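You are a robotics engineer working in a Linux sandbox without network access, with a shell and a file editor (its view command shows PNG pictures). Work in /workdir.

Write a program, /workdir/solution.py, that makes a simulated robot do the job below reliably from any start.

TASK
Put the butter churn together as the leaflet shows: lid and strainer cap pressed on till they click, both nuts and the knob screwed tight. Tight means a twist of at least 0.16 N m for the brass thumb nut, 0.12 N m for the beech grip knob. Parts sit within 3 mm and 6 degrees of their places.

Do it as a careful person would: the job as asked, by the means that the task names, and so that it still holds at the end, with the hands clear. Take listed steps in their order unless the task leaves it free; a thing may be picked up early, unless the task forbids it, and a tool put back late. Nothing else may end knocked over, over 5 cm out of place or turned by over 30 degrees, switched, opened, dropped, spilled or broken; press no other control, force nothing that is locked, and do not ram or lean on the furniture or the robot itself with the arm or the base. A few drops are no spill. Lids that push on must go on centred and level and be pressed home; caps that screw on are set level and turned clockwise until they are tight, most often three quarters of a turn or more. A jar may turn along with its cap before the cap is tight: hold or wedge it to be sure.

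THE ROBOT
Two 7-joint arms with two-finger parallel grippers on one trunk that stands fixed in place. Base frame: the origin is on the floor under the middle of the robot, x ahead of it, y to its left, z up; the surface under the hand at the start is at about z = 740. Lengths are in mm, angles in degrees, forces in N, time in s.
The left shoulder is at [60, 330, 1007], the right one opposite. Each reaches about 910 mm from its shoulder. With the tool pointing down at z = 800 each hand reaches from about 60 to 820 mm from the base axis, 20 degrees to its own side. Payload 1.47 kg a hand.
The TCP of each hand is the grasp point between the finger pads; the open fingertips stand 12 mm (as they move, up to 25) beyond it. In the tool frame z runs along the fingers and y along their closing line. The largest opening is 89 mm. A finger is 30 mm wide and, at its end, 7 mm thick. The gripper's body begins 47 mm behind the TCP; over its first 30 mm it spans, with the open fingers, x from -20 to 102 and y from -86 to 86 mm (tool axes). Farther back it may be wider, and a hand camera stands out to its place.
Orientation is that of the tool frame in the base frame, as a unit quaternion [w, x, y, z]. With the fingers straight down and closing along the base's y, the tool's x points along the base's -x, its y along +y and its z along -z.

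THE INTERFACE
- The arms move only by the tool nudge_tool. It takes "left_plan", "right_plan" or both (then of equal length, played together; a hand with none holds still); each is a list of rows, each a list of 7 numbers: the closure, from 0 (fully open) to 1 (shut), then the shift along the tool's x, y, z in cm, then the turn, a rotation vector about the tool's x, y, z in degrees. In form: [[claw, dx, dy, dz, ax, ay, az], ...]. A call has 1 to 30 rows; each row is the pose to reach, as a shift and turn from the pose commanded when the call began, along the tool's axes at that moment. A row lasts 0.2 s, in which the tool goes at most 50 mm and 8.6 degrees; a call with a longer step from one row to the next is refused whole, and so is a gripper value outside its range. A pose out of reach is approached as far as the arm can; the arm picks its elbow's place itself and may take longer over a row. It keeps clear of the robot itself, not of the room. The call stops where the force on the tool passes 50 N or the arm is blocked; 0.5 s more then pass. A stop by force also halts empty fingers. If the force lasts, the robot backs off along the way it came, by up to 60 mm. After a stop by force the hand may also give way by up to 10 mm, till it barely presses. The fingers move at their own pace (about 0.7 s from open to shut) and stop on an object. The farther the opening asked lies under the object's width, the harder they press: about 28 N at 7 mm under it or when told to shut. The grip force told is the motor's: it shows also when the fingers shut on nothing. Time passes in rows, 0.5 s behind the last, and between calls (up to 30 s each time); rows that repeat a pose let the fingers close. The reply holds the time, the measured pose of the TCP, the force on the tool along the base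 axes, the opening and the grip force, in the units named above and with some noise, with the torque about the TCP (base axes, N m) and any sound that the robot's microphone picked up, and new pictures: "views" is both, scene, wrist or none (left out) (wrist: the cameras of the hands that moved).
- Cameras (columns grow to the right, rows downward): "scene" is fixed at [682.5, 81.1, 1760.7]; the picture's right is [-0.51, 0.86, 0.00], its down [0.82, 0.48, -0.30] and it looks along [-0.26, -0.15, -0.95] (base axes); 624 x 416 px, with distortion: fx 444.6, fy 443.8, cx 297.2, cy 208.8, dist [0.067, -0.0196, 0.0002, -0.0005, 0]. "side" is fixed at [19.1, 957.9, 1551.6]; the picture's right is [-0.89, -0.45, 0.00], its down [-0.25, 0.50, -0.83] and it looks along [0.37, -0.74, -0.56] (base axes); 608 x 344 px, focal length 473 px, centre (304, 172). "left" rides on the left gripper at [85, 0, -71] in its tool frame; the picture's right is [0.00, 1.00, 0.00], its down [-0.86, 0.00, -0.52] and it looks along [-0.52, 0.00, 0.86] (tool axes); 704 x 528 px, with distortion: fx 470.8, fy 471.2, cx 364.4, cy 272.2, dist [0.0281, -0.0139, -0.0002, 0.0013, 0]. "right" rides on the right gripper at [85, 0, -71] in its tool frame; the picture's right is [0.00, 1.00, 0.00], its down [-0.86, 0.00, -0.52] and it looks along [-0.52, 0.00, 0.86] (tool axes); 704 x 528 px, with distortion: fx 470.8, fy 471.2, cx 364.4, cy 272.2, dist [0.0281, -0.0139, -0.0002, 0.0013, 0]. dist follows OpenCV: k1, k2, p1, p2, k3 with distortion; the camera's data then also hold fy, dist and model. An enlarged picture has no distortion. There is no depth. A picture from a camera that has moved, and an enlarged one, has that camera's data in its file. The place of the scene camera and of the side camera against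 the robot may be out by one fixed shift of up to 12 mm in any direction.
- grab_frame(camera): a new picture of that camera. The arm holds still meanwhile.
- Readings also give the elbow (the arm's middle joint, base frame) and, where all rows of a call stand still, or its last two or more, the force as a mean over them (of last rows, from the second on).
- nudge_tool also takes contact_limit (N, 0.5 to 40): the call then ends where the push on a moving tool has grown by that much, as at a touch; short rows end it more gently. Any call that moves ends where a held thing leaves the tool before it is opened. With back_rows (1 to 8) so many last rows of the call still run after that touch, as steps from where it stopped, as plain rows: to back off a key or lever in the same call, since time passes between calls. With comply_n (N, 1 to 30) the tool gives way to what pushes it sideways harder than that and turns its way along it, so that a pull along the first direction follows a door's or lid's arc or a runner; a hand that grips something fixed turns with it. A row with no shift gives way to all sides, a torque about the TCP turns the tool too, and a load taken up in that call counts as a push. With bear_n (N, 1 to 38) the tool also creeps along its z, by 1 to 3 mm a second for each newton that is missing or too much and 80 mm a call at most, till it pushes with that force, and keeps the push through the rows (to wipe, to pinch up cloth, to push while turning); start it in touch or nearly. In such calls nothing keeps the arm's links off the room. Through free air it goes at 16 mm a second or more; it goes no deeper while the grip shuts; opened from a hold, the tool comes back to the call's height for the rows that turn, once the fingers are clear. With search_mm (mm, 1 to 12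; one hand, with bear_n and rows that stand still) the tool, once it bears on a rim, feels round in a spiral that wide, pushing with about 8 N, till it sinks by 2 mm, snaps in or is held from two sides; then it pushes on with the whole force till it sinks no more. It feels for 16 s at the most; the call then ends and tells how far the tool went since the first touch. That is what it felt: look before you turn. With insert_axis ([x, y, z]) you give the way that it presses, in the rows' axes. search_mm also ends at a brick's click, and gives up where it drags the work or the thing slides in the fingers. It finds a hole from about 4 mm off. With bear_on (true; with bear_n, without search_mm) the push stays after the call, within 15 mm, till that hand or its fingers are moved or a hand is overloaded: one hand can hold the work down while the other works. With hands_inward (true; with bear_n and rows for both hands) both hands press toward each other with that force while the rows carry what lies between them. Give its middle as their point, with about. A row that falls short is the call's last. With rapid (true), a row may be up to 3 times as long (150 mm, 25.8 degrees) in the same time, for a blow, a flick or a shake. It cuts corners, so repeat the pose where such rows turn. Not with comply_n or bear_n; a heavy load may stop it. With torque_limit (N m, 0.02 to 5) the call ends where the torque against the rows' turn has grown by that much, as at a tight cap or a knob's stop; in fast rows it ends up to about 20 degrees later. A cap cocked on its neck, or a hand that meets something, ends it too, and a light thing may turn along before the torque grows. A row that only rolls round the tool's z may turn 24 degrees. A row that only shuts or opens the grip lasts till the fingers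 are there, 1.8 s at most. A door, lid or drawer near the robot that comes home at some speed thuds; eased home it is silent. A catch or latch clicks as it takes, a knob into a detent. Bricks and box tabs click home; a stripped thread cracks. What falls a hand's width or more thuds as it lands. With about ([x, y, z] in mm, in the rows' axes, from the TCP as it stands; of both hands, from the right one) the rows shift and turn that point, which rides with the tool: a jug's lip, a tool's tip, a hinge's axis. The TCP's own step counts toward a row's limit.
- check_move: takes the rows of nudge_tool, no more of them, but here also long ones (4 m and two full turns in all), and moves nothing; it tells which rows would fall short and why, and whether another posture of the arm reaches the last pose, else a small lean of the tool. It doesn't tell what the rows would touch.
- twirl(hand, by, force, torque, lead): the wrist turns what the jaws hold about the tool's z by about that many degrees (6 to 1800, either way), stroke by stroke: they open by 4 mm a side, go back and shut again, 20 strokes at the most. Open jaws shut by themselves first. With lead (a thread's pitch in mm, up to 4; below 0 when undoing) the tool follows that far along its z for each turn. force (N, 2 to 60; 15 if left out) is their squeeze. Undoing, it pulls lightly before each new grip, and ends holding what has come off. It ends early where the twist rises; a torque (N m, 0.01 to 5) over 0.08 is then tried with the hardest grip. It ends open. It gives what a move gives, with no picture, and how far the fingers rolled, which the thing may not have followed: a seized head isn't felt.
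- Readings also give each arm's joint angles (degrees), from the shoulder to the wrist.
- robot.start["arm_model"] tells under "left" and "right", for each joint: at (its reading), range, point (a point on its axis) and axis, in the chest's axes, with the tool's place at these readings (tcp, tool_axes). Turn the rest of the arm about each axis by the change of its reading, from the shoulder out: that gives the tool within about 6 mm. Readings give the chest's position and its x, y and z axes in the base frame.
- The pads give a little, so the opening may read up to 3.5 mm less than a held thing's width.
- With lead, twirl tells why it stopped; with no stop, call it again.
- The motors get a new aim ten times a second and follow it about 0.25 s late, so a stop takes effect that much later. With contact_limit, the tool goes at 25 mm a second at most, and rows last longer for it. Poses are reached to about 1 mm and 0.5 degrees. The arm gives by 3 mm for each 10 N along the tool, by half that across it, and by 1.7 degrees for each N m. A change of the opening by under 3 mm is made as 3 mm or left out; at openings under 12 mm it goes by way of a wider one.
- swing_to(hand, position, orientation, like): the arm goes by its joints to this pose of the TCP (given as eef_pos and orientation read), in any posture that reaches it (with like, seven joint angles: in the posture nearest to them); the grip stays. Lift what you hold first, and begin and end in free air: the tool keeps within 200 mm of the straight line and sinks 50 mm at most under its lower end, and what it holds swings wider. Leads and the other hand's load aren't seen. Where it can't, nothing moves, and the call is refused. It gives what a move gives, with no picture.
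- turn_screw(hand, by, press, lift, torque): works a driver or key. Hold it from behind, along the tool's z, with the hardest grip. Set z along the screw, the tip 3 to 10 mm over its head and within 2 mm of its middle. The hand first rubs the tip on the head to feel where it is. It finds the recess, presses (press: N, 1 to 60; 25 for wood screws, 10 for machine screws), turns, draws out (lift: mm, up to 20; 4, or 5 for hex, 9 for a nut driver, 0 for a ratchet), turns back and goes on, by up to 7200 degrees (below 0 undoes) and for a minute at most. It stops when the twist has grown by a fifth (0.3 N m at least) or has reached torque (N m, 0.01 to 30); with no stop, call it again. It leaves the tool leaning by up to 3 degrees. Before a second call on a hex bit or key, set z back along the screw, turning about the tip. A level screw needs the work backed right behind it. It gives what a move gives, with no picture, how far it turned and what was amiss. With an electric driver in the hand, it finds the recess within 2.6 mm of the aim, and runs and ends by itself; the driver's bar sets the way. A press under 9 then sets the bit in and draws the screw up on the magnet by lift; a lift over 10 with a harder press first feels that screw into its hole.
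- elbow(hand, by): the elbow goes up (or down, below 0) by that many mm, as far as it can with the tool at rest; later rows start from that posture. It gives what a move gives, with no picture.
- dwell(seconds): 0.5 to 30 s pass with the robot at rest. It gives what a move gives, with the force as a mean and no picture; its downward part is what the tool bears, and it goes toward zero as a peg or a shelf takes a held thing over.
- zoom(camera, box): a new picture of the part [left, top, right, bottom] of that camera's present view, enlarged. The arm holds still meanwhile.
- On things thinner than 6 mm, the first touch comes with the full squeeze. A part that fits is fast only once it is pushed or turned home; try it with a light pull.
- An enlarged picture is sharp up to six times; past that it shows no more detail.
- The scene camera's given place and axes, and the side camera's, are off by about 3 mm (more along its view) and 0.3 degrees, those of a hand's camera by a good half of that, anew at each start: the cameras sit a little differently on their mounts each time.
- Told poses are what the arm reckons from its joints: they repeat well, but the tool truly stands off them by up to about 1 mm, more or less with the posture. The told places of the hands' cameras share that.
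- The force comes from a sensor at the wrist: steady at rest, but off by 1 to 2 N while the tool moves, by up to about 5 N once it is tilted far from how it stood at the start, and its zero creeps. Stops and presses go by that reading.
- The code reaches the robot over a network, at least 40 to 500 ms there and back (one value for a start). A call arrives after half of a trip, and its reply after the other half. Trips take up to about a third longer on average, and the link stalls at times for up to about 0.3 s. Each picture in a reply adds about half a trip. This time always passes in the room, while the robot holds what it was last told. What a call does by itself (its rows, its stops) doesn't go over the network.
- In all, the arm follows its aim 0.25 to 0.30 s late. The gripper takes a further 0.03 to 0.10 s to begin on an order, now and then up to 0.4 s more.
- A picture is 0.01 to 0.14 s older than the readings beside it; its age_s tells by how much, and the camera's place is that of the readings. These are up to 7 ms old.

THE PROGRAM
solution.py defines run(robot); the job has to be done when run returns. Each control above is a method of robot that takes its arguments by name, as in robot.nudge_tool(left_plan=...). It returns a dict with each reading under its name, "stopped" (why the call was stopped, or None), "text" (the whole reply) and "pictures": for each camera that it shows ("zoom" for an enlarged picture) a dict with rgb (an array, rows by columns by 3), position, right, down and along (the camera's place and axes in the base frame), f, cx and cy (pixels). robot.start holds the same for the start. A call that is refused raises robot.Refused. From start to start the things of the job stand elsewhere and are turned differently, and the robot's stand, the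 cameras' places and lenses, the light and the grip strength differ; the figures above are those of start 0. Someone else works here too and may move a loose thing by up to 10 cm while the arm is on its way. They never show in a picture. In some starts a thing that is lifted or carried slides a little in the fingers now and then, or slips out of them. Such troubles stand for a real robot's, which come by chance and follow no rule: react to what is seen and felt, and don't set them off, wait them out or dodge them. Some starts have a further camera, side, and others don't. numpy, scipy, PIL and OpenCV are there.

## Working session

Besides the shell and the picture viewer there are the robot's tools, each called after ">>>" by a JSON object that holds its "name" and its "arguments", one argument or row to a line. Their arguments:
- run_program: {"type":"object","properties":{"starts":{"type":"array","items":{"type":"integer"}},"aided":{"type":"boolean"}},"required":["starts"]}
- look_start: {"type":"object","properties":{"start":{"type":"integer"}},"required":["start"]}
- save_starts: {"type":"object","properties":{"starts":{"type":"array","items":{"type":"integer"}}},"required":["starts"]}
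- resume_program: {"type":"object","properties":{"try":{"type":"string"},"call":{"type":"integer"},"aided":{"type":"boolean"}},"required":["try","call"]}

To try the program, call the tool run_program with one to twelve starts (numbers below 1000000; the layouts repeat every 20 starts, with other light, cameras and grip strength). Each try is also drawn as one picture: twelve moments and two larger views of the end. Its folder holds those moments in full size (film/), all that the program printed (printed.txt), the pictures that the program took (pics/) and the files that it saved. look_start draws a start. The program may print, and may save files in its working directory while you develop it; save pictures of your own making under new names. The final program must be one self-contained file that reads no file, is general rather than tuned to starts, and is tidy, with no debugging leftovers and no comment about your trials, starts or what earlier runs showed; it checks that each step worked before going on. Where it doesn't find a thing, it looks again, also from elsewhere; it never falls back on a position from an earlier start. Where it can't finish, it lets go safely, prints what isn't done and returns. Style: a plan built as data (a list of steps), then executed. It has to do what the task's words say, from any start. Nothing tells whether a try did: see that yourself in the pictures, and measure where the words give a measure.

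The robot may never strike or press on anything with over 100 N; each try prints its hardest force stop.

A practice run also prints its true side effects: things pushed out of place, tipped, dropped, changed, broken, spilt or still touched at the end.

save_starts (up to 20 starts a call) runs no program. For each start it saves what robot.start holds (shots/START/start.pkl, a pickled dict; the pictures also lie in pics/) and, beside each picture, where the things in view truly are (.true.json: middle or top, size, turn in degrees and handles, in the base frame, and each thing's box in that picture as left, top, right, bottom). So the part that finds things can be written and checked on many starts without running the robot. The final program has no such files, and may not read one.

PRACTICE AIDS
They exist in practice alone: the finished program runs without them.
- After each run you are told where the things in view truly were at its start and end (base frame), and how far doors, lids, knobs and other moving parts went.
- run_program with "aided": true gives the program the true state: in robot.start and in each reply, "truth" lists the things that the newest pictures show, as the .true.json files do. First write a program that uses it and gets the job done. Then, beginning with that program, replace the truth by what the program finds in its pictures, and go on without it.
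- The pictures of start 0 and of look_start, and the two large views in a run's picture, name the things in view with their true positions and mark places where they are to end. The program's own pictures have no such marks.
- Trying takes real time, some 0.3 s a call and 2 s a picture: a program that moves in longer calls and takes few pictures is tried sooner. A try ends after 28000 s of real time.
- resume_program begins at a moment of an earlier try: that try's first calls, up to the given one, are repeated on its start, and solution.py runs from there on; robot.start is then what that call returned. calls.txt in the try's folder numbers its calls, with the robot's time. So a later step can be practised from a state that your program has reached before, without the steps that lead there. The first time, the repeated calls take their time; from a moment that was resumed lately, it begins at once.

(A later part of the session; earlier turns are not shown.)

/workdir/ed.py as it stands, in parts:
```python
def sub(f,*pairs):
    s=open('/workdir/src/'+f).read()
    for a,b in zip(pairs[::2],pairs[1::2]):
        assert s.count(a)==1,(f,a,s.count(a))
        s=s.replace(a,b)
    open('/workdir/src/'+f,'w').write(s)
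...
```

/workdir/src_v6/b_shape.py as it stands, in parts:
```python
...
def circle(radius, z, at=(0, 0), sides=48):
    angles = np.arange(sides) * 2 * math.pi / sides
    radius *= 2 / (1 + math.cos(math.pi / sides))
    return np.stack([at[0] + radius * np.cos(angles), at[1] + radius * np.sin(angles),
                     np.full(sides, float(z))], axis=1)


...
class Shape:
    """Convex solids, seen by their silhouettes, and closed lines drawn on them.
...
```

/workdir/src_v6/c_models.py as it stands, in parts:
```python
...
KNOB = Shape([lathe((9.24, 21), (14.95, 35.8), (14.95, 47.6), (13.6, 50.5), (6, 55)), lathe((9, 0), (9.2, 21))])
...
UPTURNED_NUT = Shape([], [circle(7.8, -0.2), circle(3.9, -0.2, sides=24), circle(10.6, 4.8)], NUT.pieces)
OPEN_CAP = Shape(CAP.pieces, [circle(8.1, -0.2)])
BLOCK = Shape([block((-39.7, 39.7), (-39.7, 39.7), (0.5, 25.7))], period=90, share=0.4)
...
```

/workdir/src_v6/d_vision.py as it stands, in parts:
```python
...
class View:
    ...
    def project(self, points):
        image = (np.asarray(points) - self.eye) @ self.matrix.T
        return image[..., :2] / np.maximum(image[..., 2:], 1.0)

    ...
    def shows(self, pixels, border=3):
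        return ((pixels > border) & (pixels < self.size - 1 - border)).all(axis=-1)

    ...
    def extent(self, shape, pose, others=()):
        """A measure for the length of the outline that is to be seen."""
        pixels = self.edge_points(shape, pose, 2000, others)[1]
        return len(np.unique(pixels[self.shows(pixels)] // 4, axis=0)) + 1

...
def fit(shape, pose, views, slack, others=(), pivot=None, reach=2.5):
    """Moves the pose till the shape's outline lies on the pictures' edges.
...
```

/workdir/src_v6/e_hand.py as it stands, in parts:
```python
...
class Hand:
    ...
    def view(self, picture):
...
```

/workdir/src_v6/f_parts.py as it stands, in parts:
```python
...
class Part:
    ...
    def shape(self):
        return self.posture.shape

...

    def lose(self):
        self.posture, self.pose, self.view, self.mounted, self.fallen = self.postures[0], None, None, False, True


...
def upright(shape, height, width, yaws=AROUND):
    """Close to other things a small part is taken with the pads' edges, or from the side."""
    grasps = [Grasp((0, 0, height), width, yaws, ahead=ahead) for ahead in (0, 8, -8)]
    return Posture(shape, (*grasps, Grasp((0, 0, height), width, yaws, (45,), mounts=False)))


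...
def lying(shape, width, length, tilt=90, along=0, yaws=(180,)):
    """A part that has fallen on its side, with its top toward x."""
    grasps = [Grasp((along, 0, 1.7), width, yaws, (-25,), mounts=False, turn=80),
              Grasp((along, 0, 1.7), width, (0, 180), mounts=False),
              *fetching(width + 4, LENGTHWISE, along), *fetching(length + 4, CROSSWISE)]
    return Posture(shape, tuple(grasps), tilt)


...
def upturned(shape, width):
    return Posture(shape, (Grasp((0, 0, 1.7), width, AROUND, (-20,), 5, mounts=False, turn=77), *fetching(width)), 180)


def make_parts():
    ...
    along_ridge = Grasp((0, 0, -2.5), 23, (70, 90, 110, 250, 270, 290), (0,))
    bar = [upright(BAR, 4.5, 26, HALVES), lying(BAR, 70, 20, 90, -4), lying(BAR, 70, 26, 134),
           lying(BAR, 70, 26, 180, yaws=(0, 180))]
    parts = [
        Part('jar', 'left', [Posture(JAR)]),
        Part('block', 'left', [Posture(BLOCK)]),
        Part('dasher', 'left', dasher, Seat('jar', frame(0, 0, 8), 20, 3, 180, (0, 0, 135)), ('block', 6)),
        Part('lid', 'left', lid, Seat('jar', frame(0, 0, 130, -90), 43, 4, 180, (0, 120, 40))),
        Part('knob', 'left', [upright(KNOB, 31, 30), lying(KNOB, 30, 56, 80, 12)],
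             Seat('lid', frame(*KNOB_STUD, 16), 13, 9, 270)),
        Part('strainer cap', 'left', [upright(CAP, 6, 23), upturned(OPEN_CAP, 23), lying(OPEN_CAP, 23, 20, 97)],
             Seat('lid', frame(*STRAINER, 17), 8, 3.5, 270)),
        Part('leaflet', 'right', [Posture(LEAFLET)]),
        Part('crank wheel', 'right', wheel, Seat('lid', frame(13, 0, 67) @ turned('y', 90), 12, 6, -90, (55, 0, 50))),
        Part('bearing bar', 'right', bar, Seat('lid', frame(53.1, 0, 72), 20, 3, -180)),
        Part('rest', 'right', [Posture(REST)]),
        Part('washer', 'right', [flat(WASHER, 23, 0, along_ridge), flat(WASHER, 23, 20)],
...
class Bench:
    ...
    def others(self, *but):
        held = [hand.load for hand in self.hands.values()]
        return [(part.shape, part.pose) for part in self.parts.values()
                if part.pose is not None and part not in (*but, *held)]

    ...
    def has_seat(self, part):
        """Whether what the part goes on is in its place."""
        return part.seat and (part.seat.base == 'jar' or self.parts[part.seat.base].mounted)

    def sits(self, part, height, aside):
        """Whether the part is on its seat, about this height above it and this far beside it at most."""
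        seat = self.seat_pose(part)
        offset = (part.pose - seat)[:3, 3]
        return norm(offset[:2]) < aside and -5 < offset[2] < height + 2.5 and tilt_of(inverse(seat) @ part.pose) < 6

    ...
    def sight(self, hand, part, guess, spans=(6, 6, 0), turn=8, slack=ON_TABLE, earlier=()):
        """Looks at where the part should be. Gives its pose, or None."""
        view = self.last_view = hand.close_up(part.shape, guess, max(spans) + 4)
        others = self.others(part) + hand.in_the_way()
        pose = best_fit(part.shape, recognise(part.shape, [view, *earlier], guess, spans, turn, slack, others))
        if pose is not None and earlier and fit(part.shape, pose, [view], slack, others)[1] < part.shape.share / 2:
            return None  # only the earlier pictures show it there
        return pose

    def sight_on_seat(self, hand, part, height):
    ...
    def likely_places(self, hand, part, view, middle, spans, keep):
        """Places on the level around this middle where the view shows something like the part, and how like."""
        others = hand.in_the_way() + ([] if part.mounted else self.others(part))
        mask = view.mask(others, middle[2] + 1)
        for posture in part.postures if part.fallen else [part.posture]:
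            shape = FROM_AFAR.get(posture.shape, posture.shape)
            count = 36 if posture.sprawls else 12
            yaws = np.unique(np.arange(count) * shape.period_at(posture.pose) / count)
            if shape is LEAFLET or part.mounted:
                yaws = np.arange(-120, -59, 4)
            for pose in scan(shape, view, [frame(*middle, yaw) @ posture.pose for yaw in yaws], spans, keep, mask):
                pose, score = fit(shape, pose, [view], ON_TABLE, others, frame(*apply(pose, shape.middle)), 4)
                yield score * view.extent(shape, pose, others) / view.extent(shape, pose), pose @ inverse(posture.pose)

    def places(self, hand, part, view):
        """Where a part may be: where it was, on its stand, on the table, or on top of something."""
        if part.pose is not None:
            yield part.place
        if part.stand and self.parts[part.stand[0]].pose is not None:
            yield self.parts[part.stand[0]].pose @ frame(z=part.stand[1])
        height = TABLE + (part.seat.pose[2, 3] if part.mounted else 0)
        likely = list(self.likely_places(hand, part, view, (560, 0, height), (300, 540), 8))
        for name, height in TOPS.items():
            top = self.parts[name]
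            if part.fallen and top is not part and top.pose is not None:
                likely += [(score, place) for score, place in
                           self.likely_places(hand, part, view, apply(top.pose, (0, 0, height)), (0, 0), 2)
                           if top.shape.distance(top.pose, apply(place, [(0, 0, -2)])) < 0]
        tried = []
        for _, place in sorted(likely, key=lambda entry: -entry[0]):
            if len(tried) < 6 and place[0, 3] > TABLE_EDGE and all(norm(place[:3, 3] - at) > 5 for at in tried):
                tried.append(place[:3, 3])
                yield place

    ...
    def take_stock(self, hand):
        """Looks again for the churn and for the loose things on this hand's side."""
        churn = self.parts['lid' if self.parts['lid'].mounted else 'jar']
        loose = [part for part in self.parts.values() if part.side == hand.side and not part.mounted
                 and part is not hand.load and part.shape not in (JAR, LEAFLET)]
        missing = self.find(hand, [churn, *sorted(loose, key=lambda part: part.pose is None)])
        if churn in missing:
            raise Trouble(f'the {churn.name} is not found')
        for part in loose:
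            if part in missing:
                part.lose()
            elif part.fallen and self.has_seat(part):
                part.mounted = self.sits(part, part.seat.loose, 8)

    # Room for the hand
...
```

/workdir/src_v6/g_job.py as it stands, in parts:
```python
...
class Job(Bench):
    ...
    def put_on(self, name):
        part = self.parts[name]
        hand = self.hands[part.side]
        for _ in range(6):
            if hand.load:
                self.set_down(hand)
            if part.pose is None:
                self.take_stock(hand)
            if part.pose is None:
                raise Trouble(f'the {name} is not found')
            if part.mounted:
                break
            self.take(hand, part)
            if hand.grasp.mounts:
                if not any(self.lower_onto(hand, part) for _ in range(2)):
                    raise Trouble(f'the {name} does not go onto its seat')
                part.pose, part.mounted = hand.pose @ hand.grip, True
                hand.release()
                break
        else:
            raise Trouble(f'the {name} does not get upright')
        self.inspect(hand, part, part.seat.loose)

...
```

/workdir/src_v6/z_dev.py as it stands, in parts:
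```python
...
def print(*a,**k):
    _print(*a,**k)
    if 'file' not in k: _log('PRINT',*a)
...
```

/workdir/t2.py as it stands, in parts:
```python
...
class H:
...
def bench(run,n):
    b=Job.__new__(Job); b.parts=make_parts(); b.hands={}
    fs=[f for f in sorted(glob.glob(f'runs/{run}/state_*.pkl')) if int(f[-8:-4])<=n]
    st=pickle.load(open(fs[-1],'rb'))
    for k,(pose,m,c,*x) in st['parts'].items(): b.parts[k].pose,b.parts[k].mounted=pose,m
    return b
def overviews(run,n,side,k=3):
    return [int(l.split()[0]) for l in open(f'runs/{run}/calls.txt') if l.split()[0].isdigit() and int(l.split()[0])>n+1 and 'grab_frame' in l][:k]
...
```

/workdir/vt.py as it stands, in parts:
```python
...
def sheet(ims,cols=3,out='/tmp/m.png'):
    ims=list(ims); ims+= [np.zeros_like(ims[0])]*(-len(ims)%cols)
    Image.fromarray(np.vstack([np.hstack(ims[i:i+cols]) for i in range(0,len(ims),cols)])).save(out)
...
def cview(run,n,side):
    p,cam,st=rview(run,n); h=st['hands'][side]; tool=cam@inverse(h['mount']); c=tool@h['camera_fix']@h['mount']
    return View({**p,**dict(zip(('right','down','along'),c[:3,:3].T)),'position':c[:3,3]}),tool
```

```bash
cd /workdir && cat pk.py mont.py t2.py; python3 pk.py 063_start304 184 191; ls /tmp/*.png | tail -3
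```

```text
import sys,glob,re
# pk.py RUN call call ... -> picture files of these calls
def pic(run,n):
    d=glob.glob('/workdir/runs/%s*'%run)[0]
    calls=[l.split() for l in open(d+'/calls.txt')]
    k=sum(1 for c in calls if c[0].isdigit() and int(c[0])<=n and c[3] in('zoom','grab_frame'))
    fs=[f for f in sorted(glob.glob(d+'/pics/*.png'),key=lambda f:int(f.split('/')[-1].split('_')[0])) if not f.split('/')[-1].startswith('000')]
    return fs[k-1]
if __name__=='__main__':
    a=sys.argv[1:]; run=None
    for x in a:
        if '_' in x: run=x
        else: print(pic(run,int(x)))
import sys,glob
from PIL import Image, ImageDraw
def mont(files,out,cols=3,w=660,rot=False):
    ims=[Image.open(f).convert('RGB') for f in files]
    h=int(w*0.75)
    W=Image.new('RGB',(cols*w,((len(ims)+cols-1)//cols)*h))
    for k,i in enumerate(ims):
        s=min(w/i.size[0],h/i.size[1]); i=i.resize((int(i.size[0]*s),int(i.size[1]*s)),Image.LANCZOS)
        if rot: i=i.rotate(180)
        ImageDraw.Draw(i).text((3,3),files[k].split('/')[-1],fill=(255,255,0))
        W.paste(i,(k%cols*w,k//cols*h))
    W.save(out)
if __name__=='__main__':
    a=sys.argv[1:]
    mont(a[4:],a[0],int(a[1]),int(a[2]),a[3]=='1')
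exec(open('vt.py').read())
exec(''.join(open('src/'+f).read() for f in ('e_hand.py','f_parts.py','g_job.py')))
class H:
    load=None
    def __init__(s,tool,side): s.tool,s.side=tool,side; s.outward=1 if side=='left' else -1; s.easy_yaw=160.*s.outward
    def in_the_way(s): return [(finger_shape(40),s.tool)]
    reaches=Hand.reaches
def bench(run,n):
    b=Job.__new__(Job); b.parts=make_parts(); b.hands={}
    fs=[f for f in sorted(glob.glob(f'runs/{run}/state_*.pkl')) if int(f[-8:-4])<=n]
    st=pickle.load(open(fs[-1],'rb'))
    for k,(pose,m,c,*x) in st['parts'].items(): b.parts[k].pose,b.parts[k].mounted=pose,m
    return b
def overviews(run,n,side,k=3):
    return [int(l.split()[0]) for l in open(f'runs/{run}/calls.txt') if l.split()[0].isdigit() and int(l.split()[0])>n+1 and 'grab_frame' in l][:k]
if __name__=='__main__':
  for run,n,name,xy in [('041_start1',119,'washer',(537,-300)),('041_start6',123,'washer',(731,-263)),('041_start4',123,'washer',(586,-174)),('041_start5',119,'washer',(505,-71)),('041_start0',616,'pinion',(356,-202)),
     ('041_start0',890,'first nut',(562,-67)),('041_start2',1319,'second nut',(570,-300)),('041_start4',347,'first nut',(340,-27)),('041_start6',1098,'first nut',(394,-172)),('041_start6',1740,'strainer cap',(511,485)),('041_start6',2163,'knob',(578,196))]:
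    b=bench(run,n); part=b.parts[name]; part.lose(); out=[]
    for c in overviews(run,n,part.side):
        v,tool=cview(run,c,part.side); h=H(tool,part.side); t=time.time()
        pl=list(b.places(h,part,v)); d=[round(math.dist(p[:2,3],xy)) for p in pl]
        out.append((c,bool(v.shows(v.project(np.array([*xy,745.])),10)),next((i for i,x in enumerate(d) if x<12),None),round(time.time()-t,1)))
    print(run,name,out)
/workdir/runs/063_start304/pics/220_zoom.png
/workdir/runs/063_start304/pics/228_zoom.png
/tmp/m2.png
/tmp/m3.png
/tmp/m4.png
```

```bash
cd /workdir && python3 mont.py /tmp/m1.png 3 520 0 $(python3 pk.py 063_start304 181 184 191 063_start305 1004 1014 1025)
```

```text
(no output)
```

View /tmp/m1.png

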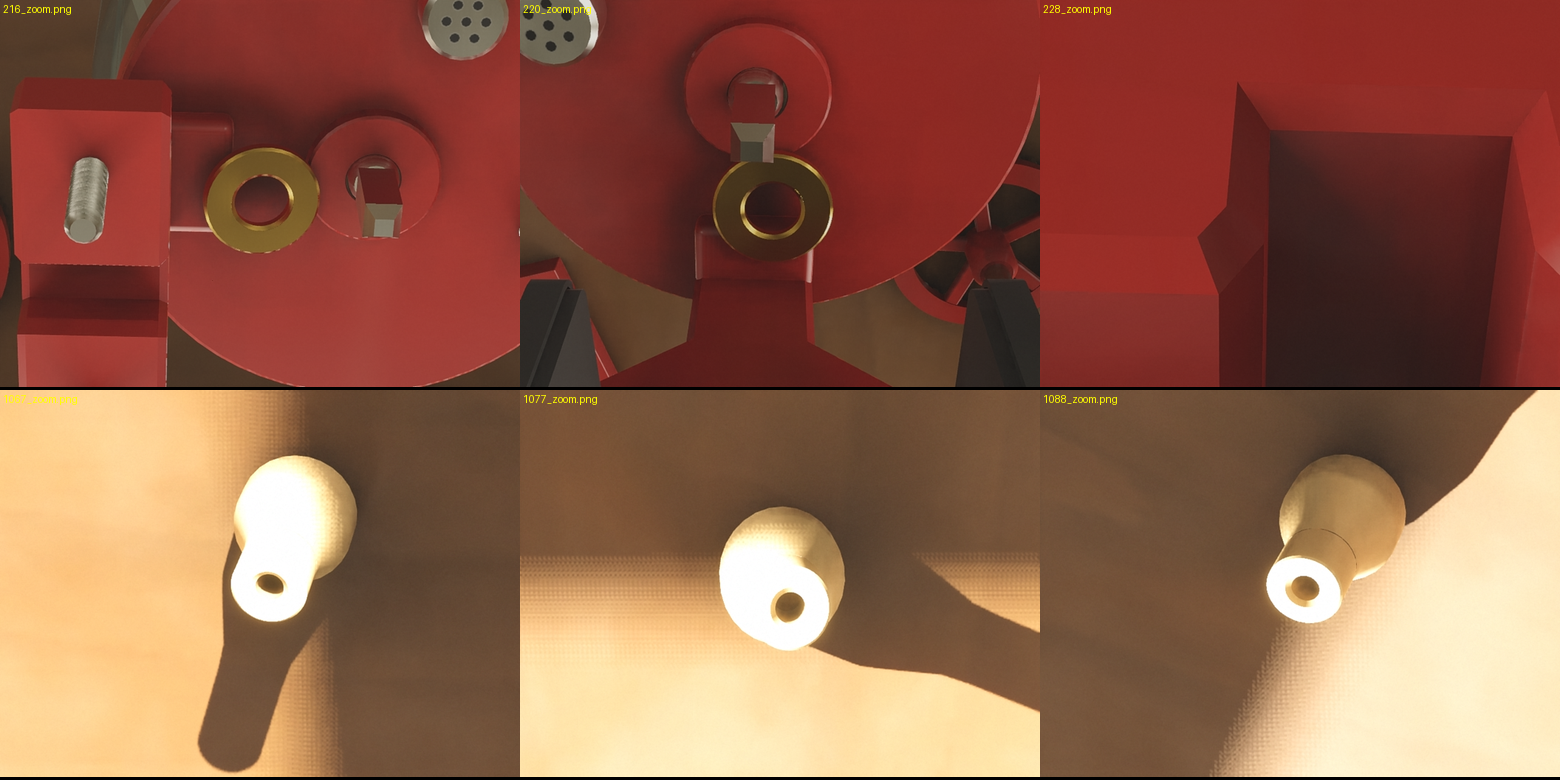

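View /workdir/start0/pics/000_scene.png

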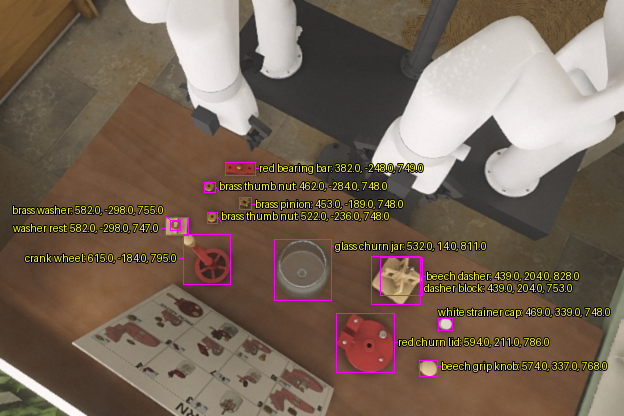

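```bash
cd /workdir && for r in 300 301 302 303 304 305; do ./lg 063_start$r 200 | grep -E "INJECT|GIVEUP" | cut -c1-170; done; cat vt.py | head -60
```

```text
 126 221 INJECT washer lean -0.25757139022820563 low 995 [577.1 -277.1 1017.5 -294.4 -0.3] TRUE [557. -258. 740. 113. 180.]
 186 326 INJECT pinion lean -0.448734223728502 low 879 [453.8 -190.2 908.1 -147.1 -0.4] TRUE [453. -189. 740. -87. 0.]
 269 488 INJECT bearing bar lean -0.24741689212706494 low 1019 [384.1 -249.1 1046.9 -242. -0.2] TRUE [-445. -736. -6. 125. 135.]
 696 1410 GIVEUP ('bearing bar',)
 696 1410 PRINT GIVEUP bearing bar
 723 1454 INJECT first nut lean 0.471766336503442 low 983 [512.8 -40.6 1011.5 -176.6 0.5] TRUE [512. -40. 958. -128. 0.]
 752 1492 INJECT second nut lean 0.1070036680493341 low 1004 [519.3 -142.7 1032.3 -165.4 0.1] TRUE [512. -40. 958. -128. 0.]
 834 1647 INJECT strainer cap lean 19.77750756224737 low 1002 [468.5 338.2 1033.8 150.4 -0.2] TRUE [336. 297. 740. -86. 0.]
 905 1760 INJECT knob lean 19.695929229072448 low 1001 [561.8 210.2 1056.2 204.1 -0.3] TRUE [589. 360. 729. -37. 80.]
 288 538 INJECT washer lean 0.17827477785453733 low 890 [532.9 -271.4 912.1 -173.6 0.2] TRUE [550. -331. 740. -26. 180.]
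 426 781 INJECT pinion lean 19.87904633596477 low 952 [437.7 -171.5 981.4 -23.4 -0.1] TRUE [654. -322. 739. 88. 90.]
 523 972 INJECT bearing bar lean -0.17508676560744132 low 912 [377.7 -124.5 940.9 -237.2 -0.2] TRUE [-235. -312. 0. -45. 90.]
 562 1043 INJECT first nut lean -0.23887908076992134 low 1006 [535.4 -123.2 1036. -103.8 -0.2] TRUE [535. -123. 740. -178. 0.]
 709 1393 GIVEUP ('first nut',)
 709 1393 PRINT GIVEUP first nut
 733 1431 INJECT second nut lean 0.42002475597587313 low 1058 [470.9 -304.2 1086.7 -172.7 0.4] TRUE [393. -419. -1. -19. 90.]
 887 1755 GIVEUP ('second nut',)
 887 1755 PRINT GIVEUP second nut
 905 1800 INJECT strainer cap lean 0.2628967564758568 low 1002 [404. 204.9 1033.5 188.1 0.3] TRUE [367. 37. 740. 16. 180.]
1040 2085 INJECT knob lean 19.67572378206063 low 1002 [517.5 262.6 1058.1 180.2 -0.3] TRUE [511. 252. 729. -117. 80.]
1162 2349 GIVEUP ('knob',)
1162 2349 PRINT GIVEUP knob
 123 205 INJECT washer lean -0.01699990053962483 low 997 [686.9 -296.3 1018.5 -310.8 -0. ] TRUE [670. -238. 740. -57. 0.]
 184 302 INJECT pinion lean 0.08532923779898985 low 990 [480.3 -150.9 1018. -173. 0.1] TRUE [473. -143. 740. -80. 0.]
 269 453 INJECT bearing bar lean -0.06285078596377365 low 877 [382.8 -206.3 906.4 -76.4 -0.1] TRUE [387. -203. 740. 3. 0.]
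 333 562 INJECT first nut lean 0.46049285067775575 low 1005 [476.6 -307.8 1033.1 -206.8 0.5] TRUE [476. -306. 740. -60. 0.]
 397 671 INJECT second nut lean -0.6570503324585036 low 1007 [493.7 -153.4 1036.7 -163.5 -0.7] TRUE [502. -35. 740. -51. 0.]
 475 795 GIVEUP ('second nut',)
 475 795 PRINT GIVEUP second nut
 494 838 INJECT strainer cap lean 19.957335411535606 low 1004 [524.3 235.3 1035.2 210.8 -0. ] TRUE [575. 220. 740. -51. 180.]
 599 1030 INJECT knob lean -0.09177743516748162 low 1002 [512.4 89.8 1057.4 265.1 -0.1] TRUE [494. 124. 729. -44. 80.]
 123 216 INJECT washer lean 19.717722355212437 low 891 [628.9 -328. 912.4 -168.1 -0.3] TRUE [635. -336. 746. -162. 152.]
 352 570 INJECT pinion lean 20.02280254307949 low 990 [366.8 -34.8 1018.5 -109.9 0. ] TRUE [310. -181. 740. -110. 0.]
 432 726 INJECT bearing bar lean -15.384210443108318 low 987 [552.2 -135.4 1018.4 -251.4 -15.4] TRUE [560. -139. 740. 21. 0.]
 487 829 INJECT first nut lean -0.07886068349989614 low 1001 [530.4 -273. 1030.3 -150.3 -0.1] TRUE [482. -278. 740. -101. 0.]
 591 1028 INJECT second nut lean 19.885689556143014 low 1005 [510.4 -170.8 1034.6 -162.2 -0.1] TRUE [497. -27. 958. -109. 0.]
 876 1588 GIVEUP ('second nut',)
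 876 1588 PRINT GIVEUP second nut
 895 1637 INJECT strainer cap lean 0.28869248899574834 low 1003 [447.9 257.1 1034.1 173. 0.3] TRUE [334. -173. 740. -64. 0.]
1202 2161 GIVEUP ('knob',)
1202 2161 PRINT GIVEUP knob
 131 258 INJECT washer lean 20.010808725419913 low 959 [481.6 14.3 979.7 -85.8 0. ] TRUE [484. -7. 890. 9. 173.]
 337 591 GIVEUP ('washer',)
 337 591 PRINT GIVEUP washer
 360 639 INJECT pinion lean -14.942653541261313 low 990 [468.8 -39.4 1021.2 -181. -14.9] TRUE [579. -359. 740. -138. 180.]
 441 805 INJECT bearing bar lean -0.172933023306581 low 1019 [447.9 -83. 1046.7 -143.3 -0.2] TRUE [336. -47. 740. -167. 0.]
 491 902 INJECT first nut lean 0.274870336864974 low 1001 [398.4 -326.4 1030.4 -150. 0.3] TRUE [398. -326. 740. -97. 0.]
 547 1000 INJECT second nut lean 0.25283898422171336 low 982 [505.4 -39.4 1010.5 -181.9 0.3] TRUE [503. -39. 958. -141. 0.]
 576 1044 INJECT strainer cap lean 0.3588238977928282 low 1003 [494.9 249.8 1033.8 172. 0.4] TRUE [505. 330. 740. -96. 0.]
 648 1180 INJECT knob lean 0.03058817091206042 low 1002 [488.3 65.4 1058.5 260.8 0. ] TRUE [402. 150. 731. 179. 81.]
 848 1532 GIVEUP ('knob',)
 848 1532 PRINT GIVEUP knob
 125 212 INJECT washer lean 20.114215810549677 low 995 [505.6 -56.5 1016.6 -107.2 0.1] TRUE [337. -241. 740. -178. 0.]
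 200 334 INJECT pinion lean -14.968556928167233 low 990 [429.6 -21.9 1021.5 -151.3 -15. ] TRUE [203. 119. 46. 29. 0.]
 528 1358 GIVEUP ('pinion',)
 528 1358 PRINT GIVEUP pinion
 573 1477 INJECT bearing bar lean -15.249351875465324 low 1023 [469.7 -19.2 1055.5 -179.7 -15.2] TRUE [682. 402. 740. 64. 0.]
 750 1832 GIVEUP ('bearing bar',)
 750 1832 PRINT GIVEUP bearing bar
 769 1867 INJECT first nut lean -0.32798872940962687 low 1007 [436.5 -20.1 1036.7 -179.5 -0.3] TRUE [438. -20. 958. -144. 0.]
 797 1902 INJECT second nut lean 0.07144660749307716 low 887 [450.4 -192.6 916. -151.4 0.1] TRUE [465. -340. 740. 114. 180.]
 883 2061 INJECT strainer cap lean -0.23200601018596856 low 1003 [428.5 47.9 1033.6 270.2 -0.2] TRUE [460. 179. 760. -2. 97.]
 995 2265 INJECT knob lean 0.07198503546182063 low 1002 [538.3 215.3 1058.1 210.8 0.1] TRUE [496. 289. 740. 76. 180.]
1539 3102 GIVEUP ('knob',)
1539 3102 PRINT GIVEUP knob
import json,glob,os,sys,time
exec(''.join(open('/workdir/src/'+f).read() for f in ('a_head.py','b_shape.py','c_models.py','d_vision.py')))
SHAPES={k:globals()[k.upper()] for k in 'jar dasher lid washer pinion wheel bar nut cap knob block rest leaflet'.split()}
np.set_printoptions(precision=2,suppress=True,linewidth=170)
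from PIL import Image,ImageDraw
def load(path):
    path=path.replace('.png',''); d=json.load(open(path+'.json'))
    d['rgb']=cv2.imread(path+'.png')[:,:,::-1].copy(); return d
NAMES={'glass churn jar':'jar','beech dasher':'dasher','brass washer':'washer','brass pinion':'pinion','crank wheel':'wheel','red bearing bar':'bar','red churn lid':'lid','brass thumb nut':'nut','white strainer cap':'cap','beech grip knob':'knob','washer rest':'rest','dasher block':'block','leaflet':'leaflet'}
def tpose(t):
    k=NAMES[t['name']]; off={'lid':5.5,'wheel':11.5}.get(k,0); a=np.radians(t['yaw'])
    return k,frame(t['centre'][0]-off*np.cos(a),t['centre'][1]-off*np.sin(a),t['foot_top_z'][0],t['yaw'])
def truths(path):
    d=json.load(open(path.replace('.png','')+'.true.json')); d=d['things'] if isinstance(d,dict) else d
    return [tpose(t) for t in d if t['name'] in NAMES]
def overlay(view,items,crop=True,w=640,h=480,text='',n=260):
    im=np.clip(view.rgb,0,255).astype(np.uint8); allp=[]
    for it in items:
        shape,pose=it[:2]; others=it[2] if len(it)>2 else ()
        _,px,nr=view.edge_points(shape,pose,n,others); allp.append(px)
    P=np.vstack(allp); P=P[view.shows(P)] if view.shows(P).any() else np.array([[0,0],view.size])
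    lo,hi=(P.min(0)-10,P.max(0)+10) if crop else (np.zeros(2),view.size)
    s=min(w/(hi-lo)[0],h/(hi-lo)[1]); c=(lo+hi)/2
    M=np.array([[s,0,w/2-s*c[0]],[0,s,h/2-s*c[1]]]); out=cv2.warpAffine(im,M,(w,h),flags=cv2.INTER_CUBIC)
    for px,col in zip(allp,[(0,255,0),(0,255,255),(255,0,255),(255,255,0)]*9):
        for p in px@M[:,:2].T+M[:,2]:
            if abs(p).max()<5000: cv2.circle(out,(int(p[0]*16),int(p[1]*16)),14,col,-1,cv2.LINE_AA,4)
    cv2.putText(out,text,(4,16),0,0.5,(255,255,0),1,cv2.LINE_AA); return out
def sheet(ims,cols=3,out='/tmp/m.png'):
    ims=list(ims); ims+= [np.zeros_like(ims[0])]*(-len(ims)%cols)
    Image.fromarray(np.vstack([np.hstack(ims[i:i+cols]) for i in range(0,len(ims),cols)])).save(out)
def show(p): return np.array([*p[:3,3],yaw_of(p),tilt_of(p)])
import pickle
from pk import pic
def rview(run,n):
    """calibrated view and tool pose for call n of a run"""
    d=glob.glob('/workdir/runs/%s*'%run)[0]; st=pickle.load(open(sorted(glob.glob(d+'/state_*.pkl'))[-1],'rb'))
    f=pic(run,n); p=load(f); AX=('right','down','along')
    cam=frame(*p['position']); cam[:3,:3]=Rotation.from_matrix(np.transpose([p[a] for a in AX])).as_matrix()
    side=p.get('of') or p.get('camera')
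    return p,cam,st
def cview(run,n,side):
    p,cam,st=rview(run,n); h=st['hands'][side]; tool=cam@inverse(h['mount']); c=tool@h['camera_fix']@h['mount']
    return View({**p,**dict(zip(('right','down','along'),c[:3,:3].T)),'position':c[:3,3]}),tool
```

```bash
cd /workdir && ./lg 063_start304 200 | awk '$1>=648' | grep -iE "knob|SLIP|Trouble" | head -40; echo; ./lg 063_start303 200 | awk '$1>=960' | grep -iE "knob|SLIP|Trouble" | head -30
```

```text
 648 1180 INJECT knob lean 0.03058817091206042 low 1002 [488.3 65.4 1058.5 260.8 0. ] TRUE [402. 150. 731. 179. 81.]
 648 1180 PRINT Trouble: the knob slipped out of the fingers.
 656 1188 MISS knob 0.12 [493.6 45.3 881.9 -91.1 0.3] TRUE [402. 150. 731. 179. 81.]
 657 1188 found knob 0.11 0.78 [402.9 173.1 749.2 -92.3 80. ] TRUE [402. 150. 731. 179. 81.]
 657 1188 STEP put_on ('knob',)
 659 1200 choose knob tilt 80 [-15.0, 18.0] [401.3 134.1 766.7 267.7 -0. ]
 662 1207 found knob 0.28 0.84 0.79 0.79 0.79 0.79 [404.4 176.6 749.6 -92.9 80. ] TRUE [402. 150. 731. 179. 81.]
 662 1207 choose knob tilt 80 [-13.1, 16.7] [402.4 137.6 767. 267.1 -0. ]
 665 1215 took knob w 29.6 drawn [0. 0. 0.]
 678 1248 choose knob tilt 80 [18.0] [500.1 222.4 769.9 269.9 -25. ]
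 681 1254 found knob 0.11 0.76 [504.1 175.3 748.9 95.6 80. ] TRUE [501. 201. 732. 7. 81.]
 681 1254 choose knob tilt 80 [18.0] [499.3 224.6 769.9 275.6 -25. ]
 684 1262 took knob w 29.6 drawn [0. 0. 0.]
 686 1267 SLIP knob [499.5 223. 1058.4 275.9 -25.3] nudge_tool
 686 1267 PRINT Trouble: the knob slipped out of the fingers.
 702 1280 MISS knob 0.00 [493.4 45.4 882.2 -91.1 0. ] TRUE [400. 546. 729. 98. 80.]
 703 1280 none knob 0.19 0.23 [416.7 526.3 740. 0.5 0. ] 
 704 1280 none knob 0.14 0.18 [379.7 250.6 767. -178.5 0. ] 
 705 1280 none knob 0.11 0.19 [403.1 247.8 767. -177.4 0. ] 
 706 1280 none knob 0.18 0.26 [421. 240. 767. -0.2 0. ] 
 707 1280 none knob 0.17 0.21 [340. 556.6 740. -0.1 0. ] 
 708 1280 none knob 0.15 0.22 [340.3 526.6 740. 0.1 0. ] 
 719 1303 MISS knob 0.00 [493.4 45.4 882.2 -91.1 0. ] TRUE [400. 546. 729. 98. 80.]
 720 1303 none knob 0.21 0.22 [402.1 532.5 739.9 -0.1 0. ] 
 721 1303 none knob 0.06 0.19 [404.5 236.1 767. 95. 0. ] 
 722 1303 none knob 0.14 0.20 [382.6 200.8 767. 3.5 0. ] 
 723 1303 none knob 0.15 0.18 [314.8 501.2 740. 87.6 0. ] 
 724 1303 none knob 0.21 0.22 [352.1 257.6 767. 0.3 0. ] 
 725 1303 none knob 0.22 0.22 [315.4 526.4 740. 0. 0. ] 
 730 1326 MISS knob 0.07 [493.8 49.5 899.6 -91.8 0.3] TRUE [400. 546. 729. 98. 80.]
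 731 1326 none knob 0.12 0.20 [408.2 222.2 767. 92.3 0. ] 
 732 1326 none knob 0.11 0.25 [622.2 -240.3 748.1 177.2 0. ] 
 733 1326 none knob 0.04 0.16 [372.6 244.7 767. -172.3 0. ] 
 734 1326 none knob 0.09 0.09 [702.7 234.5 740. 28.2 0. ] 
 735 1326 none knob 0.11 0.32 [412.4 223.3 740. 91.7 0. ] 
 736 1326 none knob 0.11 0.25 [503.4 29.2 887.1 122.8 0. ] 
 741 1352 MISS knob 0.10 [494.1 49.6 898.5 -91.8 0.2] TRUE [400. 546. 729. 98. 80.]
 742 1352 none knob 0.24 0.26 [451.6 46.1 887.1 -116.8 0. ] 
 743 1352 none knob 0.16 0.19 [617.3 -238.3 748. -179.7 0. ] 
 744 1352 none knob 0.17 0.20 [509.3 47. 887.1 -0.3 0. ] 

 987 1805 STEP put_on ('knob',)
 987 1805 choose knob tilt 0 [18.0] [516.2 398.7 795.9 150.6 0. ]
 992 1816 sight knob 0.86 [515.2 398. 740.6 0.2 0. ] TRUE [514. 398. 740. -64. 0.]
 992 1816 choose knob tilt 0 [18.0] [515.2 398. 796.2 150.2 0. ]
 995 1821 sight knob 0.82 [515.2 398. 740.6 -0. 0. ] TRUE [514. 398. 740. -64. 0.]
 996 1823 took knob w 29.6 drawn [0. 0. 0.]
 999 1829 SLIP knob [520.8 297.5 1056.6 186.6 -0.1] nudge_tool
 999 1829 PRINT Trouble: the knob slipped out of the fingers.
1007 1835 MISS knob 0.10 [530.2 61.5 889.2 -87.5 0.2] TRUE [429. 126. 732. 113. 81.]
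1008 1835 found knob 0.18 0.82 [441.2 151.3 749. -113. 80. ] TRUE [429. 126. 732. 113. 81.]
1008 1835 STEP put_on ('knob',)
1008 1835 choose knob tilt 80 [-1.2, 3.2, 5.9] [426. 115.3 766.2 257. -0. ]
1011 1850 found knob 0.25 0.81 0.83 0.83 0.83 0.83 [439.3 151.6 749.3 -113.6 80. ] TRUE [429. 126. 732. 113. 81.]
1011 1850 choose knob tilt 80 [1.6, 4.3, 7.3] [423.7 115.8 766.4 256.4 -0. ]
1014 1860 took knob w 29.6 drawn [0. 0. 0.]
1023 1883 choose knob tilt 80 [18.0] [503.8 222.1 769.9 260.2 -25. ]
1029 1896 found knob 0.11 0.79 [496.6 175.7 748.9 81.3 80. ] TRUE [501. 201. 732. -52. 81.]
1029 1896 choose knob tilt 80 [18.0] [504.1 224.6 769.9 261.3 -25. ]
1032 1904 took knob w 29.6 drawn [0. 0. 0.]
1036 1916 SLIP knob [499.9 211.5 1056.6 89.8 55. ] nudge_tool
1036 1916 PRINT Trouble: the knob slipped out of the fingers.
1053 1927 MISS knob 0.00 [530.1 61.8 881.6 -87.6 0. ] TRUE [492. 725. 732. 157. 80.]
1054 1927 none knob 0.17 0.18 [391.1 213.7 766.9 -175.9 0. ] 
1055 1927 none knob 0.16 0.17 [381.3 214.9 766.9 -179.6 0. ] 
1056 1927 none knob 0.16 0.18 [385.8 211.6 767. 0.5 0. ] 
1057 1927 none knob 0.11 0.17 [310.8 560.1 740. 0.1 0. ] 
1058 1927 none knob 0.14 0.14 [310. 433.8 740. -0.1 0. ] 
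1059 1927 none knob 0.11 0.12 [346.1 574.6 740.1 0. 0. ] 
1071 1949 MISS knob 0.00 [530.1 61.8 881.6 -87.6 0. ] TRUE [492. 725. 732. 157. 80.]
1072 1949 none knob 0.13 0.19 [393.1 161. 766.2 5.6 0. ] 
```

```bash
cd /workdir && cat > /tmp/t5.py <<'E'
__name__='x'; exec(open('t2.py').read())
run='063_start304'
b=bench(run,686); part=b.parts['knob']; part.lose()
cs=overviews(run,686,'left',8); print(cs)
ims=[]
for c in cs[:6]:
    v,tool=cview(run,c,'left'); h=H(tool,'left'); t=time.time()
    P=np.array([400,546,750.]); px=v.project(P)
    lk=sorted(b.likely_places(h,part,v,(560,0,740),(300,540),8),key=lambda e:-e[0])
    print(c,tool[:3,3].round(),px.round(),[(round(s,2),*p[:2,3].round()) for s,p in lk[:7]],round(time.time()-t,1))
    im=np.clip(v.rgb,0,255).astype(np.uint8).copy(); cv2.circle(im,tuple(int(x) for x in px),35,(0,255,0),1); ims.append(cv2.resize(im,(528,396)))
sheet(ims,3,'/tmp/m1.png')
E
python3 /tmp/t5.py
```

```text
[693, 711, 728, 740, 751, 762, 772, 790]
693 [ 518.  301. 1130.] [464. 314.] [(0.3, np.float64(534.0), np.float64(554.0)), (0.27, np.float64(540.0), np.float64(555.0)), (0.26, np.float64(500.0), np.float64(555.0)), (0.26, np.float64(541.0), np.float64(570.0)), (0.25, np.float64(297.0), np.float64(463.0)), (0.25, np.float64(297.0), np.float64(481.0)), (0.25, np.float64(505.0), np.float64(570.0))] 2.5
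711 [ 330.  342. 1130.] [496. 255.] [(0.36, np.float64(567.0), np.float64(497.0)), (0.36, np.float64(402.0), np.float64(532.0)), (0.35, np.float64(587.0), np.float64(463.0)), (0.34, np.float64(679.0), np.float64(466.0)), (0.31, np.float64(561.0), np.float64(468.0)), (0.3, np.float64(558.0), np.float64(472.0)), (0.26, np.float64(562.0), np.float64(496.0))] 2.7
728 [ 420.   20. 1130.] [947.  76.] [(0.32, np.float64(402.0), np.float64(256.0)), (0.28, np.float64(681.0), np.float64(16.0)), (0.28, np.float64(566.0), np.float64(98.0)), (0.25, np.float64(624.0), np.float64(-16.0)), (0.24, np.float64(632.0), np.float64(4.0)), (0.24, np.float64(582.0), np.float64(92.0)), (0.22, np.float64(658.0), np.float64(-53.0))] 3.6
740 [ 480.   59. 1130.] [  156. -1237.] [(0.4, np.float64(547.0), np.float64(-512.0)), (0.36, np.float64(432.0), np.float64(-509.0)), (0.35, np.float64(446.0), np.float64(-552.0)), (0.35, np.float64(415.0), np.float64(-308.0)), (0.32, np.float64(568.0), np.float64(-487.0)), (0.31, np.float64(382.0), np.float64(-466.0)), (0.31, np.float64(392.0), np.float64(-508.0))] 2.9
751 [ 389.  190. 1130.] [746. 110.] [(0.35, np.float64(674.0), np.float64(208.0)), (0.34, np.float64(754.0), np.float64(250.0)), (0.3, np.float64(734.0), np.float64(233.0)), (0.3, np.float64(654.0), np.float64(192.0)), (0.3, np.float64(849.0), np.float64(265.0)), (0.28, np.float64(681.0), np.float64(230.0)), (0.27, np.float64(654.0), np.float64(190.0))] 3.9
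762 [ 599.  198. 1129.] [ 59. 282.] [(0.35, np.float64(254.0), np.float64(-117.0)), (0.34, np.float64(302.0), np.float64(140.0)), (0.33, np.float64(430.0), np.float64(522.0)), (0.33, np.float64(318.0), np.float64(180.0)), (0.32, np.float64(303.0), np.float64(263.0)), (0.3, np.float64(303.0), np.float64(263.0)), (0.3, np.float64(254.0), np.float64(-95.0))] 3.0
```

View /tmp/m1.png

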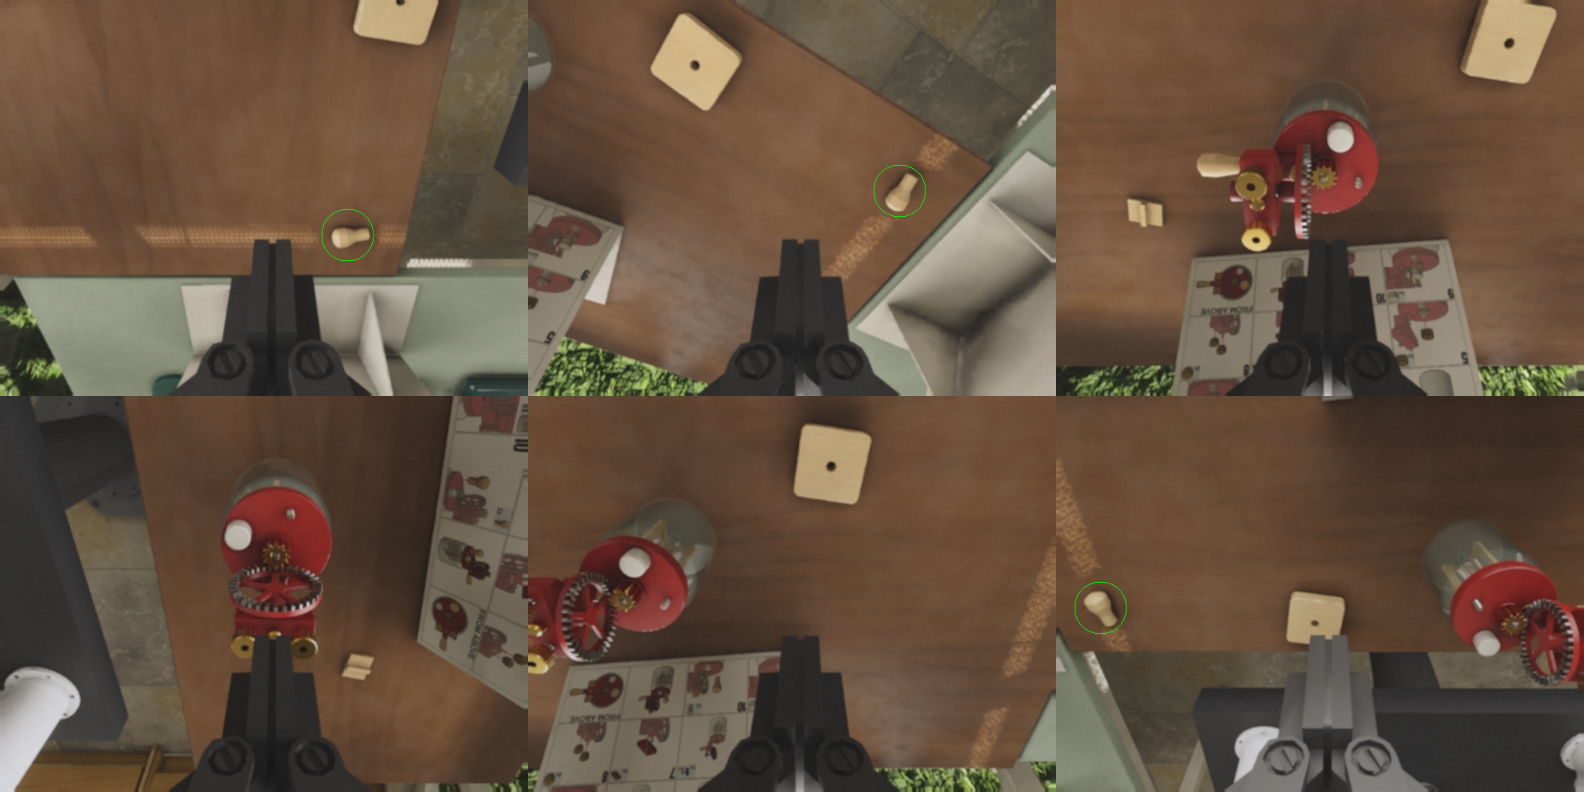

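```bash
cd /workdir && cat ed.py && python3 - <<'E'
from ed import *
sub('f_parts.py',"count = 36 if posture.sprawls else 12","count = 36 if posture.tilt else 12",
 "(560, 0, height), (300, 540), 8)","(560, 0, height), (300, 720), 8)",
 """    def lose(self):
""","""    def mount(self):
        self.view, self.mounted, self.fallen = None, True, False

    def lose(self):
""",
 """            elif part.fallen and self.has_seat(part):
                part.mounted = self.sits(part, part.seat.loose, 8)
""","""            elif part.fallen and self.has_seat(part) and self.sits(part, part.seat.loose, 8):
                part.mount()
""",
 """        Part('knob', 'left', [upright(KNOB, 31, 30), lying(KNOB, 30, 56, 80, 12)],""",
 """        Part('knob', 'left', [upright(KNOB, 31, 30), upturned(UPTURNED_KNOB, 30), lying(KNOB, 30, 56, 80, 12)],""",
 """        if pose is not None and earlier and fit(part.shape, pose, [view], slack, others)[1] < part.shape.share / 2:
            return None  # only the earlier pictures show it there
        return pose
""","""        if pose is not None and earlier:
            in_sight = view.extent(part.shape, pose, self.others(part)) > view.extent(part.shape, pose) / 2
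            if in_sight and fit(part.shape, pose, [view], slack, others)[1] < part.shape.share / 2:
                return None  # only the earlier pictures show it there
        return pose
""")
sub('c_models.py',"""OPEN_CAP = ""","""UPTURNED_KNOB = Shape(KNOB.pieces, [circle(3.4, -0.2, sides=24)])
OPEN_CAP = """)
sub('g_job.py',"""                part.pose, part.mounted = hand.pose @ hand.grip, True
""","""                part.pose = hand.pose @ hand.grip
                part.mount()
""")
E
cat > /tmp/t5.py <<'E'
__name__='x'; exec(open('t2.py').read())
for run,n,name,xy in [('063_start304',686,'knob',(400,546)),('063_start303',1036,'knob',(492,725)),('063_start305',995,'knob',(496,289)),('063_start305',573,'bearing bar',(682,402)),
   ('041_start0',616,'pinion',(356,-202)),('041_start0',890,'first nut',(562,-67)),('041_start2',1319,'second nut',(570,-300)),('041_start6',1740,'strainer cap',(511,485)),('041_start6',2163,'knob',(578,196))]:
    try: b=bench(run,n)
    except Exception as e: print(run,e); continue
    part=b.parts[name]; part.lose(); out=[]
    for c in overviews(run,n+3,part.side,4):
        v,tool=cview(run,c,part.side); h=H(tool,part.side); t=time.time()
        pl=list(b.places(h,part,v)); d=[round(math.dist(p[:2,3],xy)) for p in pl]
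        out.append((c,bool(v.shows(v.project(np.array([*xy,745.])),10)),next((i for i,x in enumerate(d) if x<12),None),round(time.time()-t,1)))
    print(run,name,out,flush=True)
E
python3 /tmp/t5.py
```

```text
def sub(f,*pairs):
    s=open('/workdir/src/'+f).read()
    for a,b in zip(pairs[::2],pairs[1::2]):
        assert s.count(a)==1,(f,a,s.count(a))
        s=s.replace(a,b)
    open('/workdir/src/'+f,'w').write(s)
def between(f,a,b,new):
    s=open('/workdir/src/'+f).read(); i=s.index(a); j=s.index(b,i)
    open('/workdir/src/'+f,'w').write(s[:i]+new+s[j:])
063_start304 knob [(693, True, 0, 7.6), (711, True, 0, 8.3), (728, False, None, 11.4), (740, False, None, 10.3)]
063_start303 knob [(1043, True, None, 7.6), (1062, True, None, 8.5), (1080, False, None, 11.1), (1092, False, None, 10.0)]
063_start305 knob [(1000, True, 0, 8.9), (1012, True, 0, 7.1), (1022, True, 0, 8.3), (1032, True, 0, 12.0)]
063_start305 bearing bar [(581, False, None, 15.6), (595, False, None, 11.5), (605, False, None, 13.7), (615, False, None, 17.2)]
041_start0 pinion [(624, True, 0, 70.0), (652, True, 0, 51.8), (668, True, 0, 65.7), (686, True, 0, 50.3)]
041_start0 first nut [(899, True, 1, 15.4), (932, True, 0, 12.6), (948, False, None, 10.3), (956, False, None, 11.2)]
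041_start2 second nut [(1328, True, 0, 13.1), (1375, True, 0, 9.9), (1400, True, 0, 13.1), (1423, True, 0, 14.2)]
Still running in the background as job /tmp/bash_jobs.1000/35397207d922 (pid 25538).
```

```bash
cd /workdir && kill -- -$(cat /tmp/bash_jobs.1000/35397207d922/pid); cat > /tmp/t6.py <<'E'
__name__='x'; exec(open('t2.py').read())
run='063_start303'
b=bench(run,1036); part=b.parts['knob']; part.lose()
cs=overviews(run,1039,'left',8); print(cs)
ims=[]
for c in cs[:6]:
    v,tool=cview(run,c,'left'); h=H(tool,'left'); t=time.time()
    P=np.array([492,725,750.]); px=v.project(P)
    im=np.clip(v.rgb,0,255).astype(np.uint8).copy(); cv2.circle(im,tuple(int(x) for x in px),35,(0,255,0),1); ims.append(cv2.resize(im,(528,396)))
sheet(ims,3,'/tmp/m1.png')
E
python3 /tmp/t6.py
```

```text
[1043, 1062, 1080, 1092, 1103, 1114, 1124, 1144]
```

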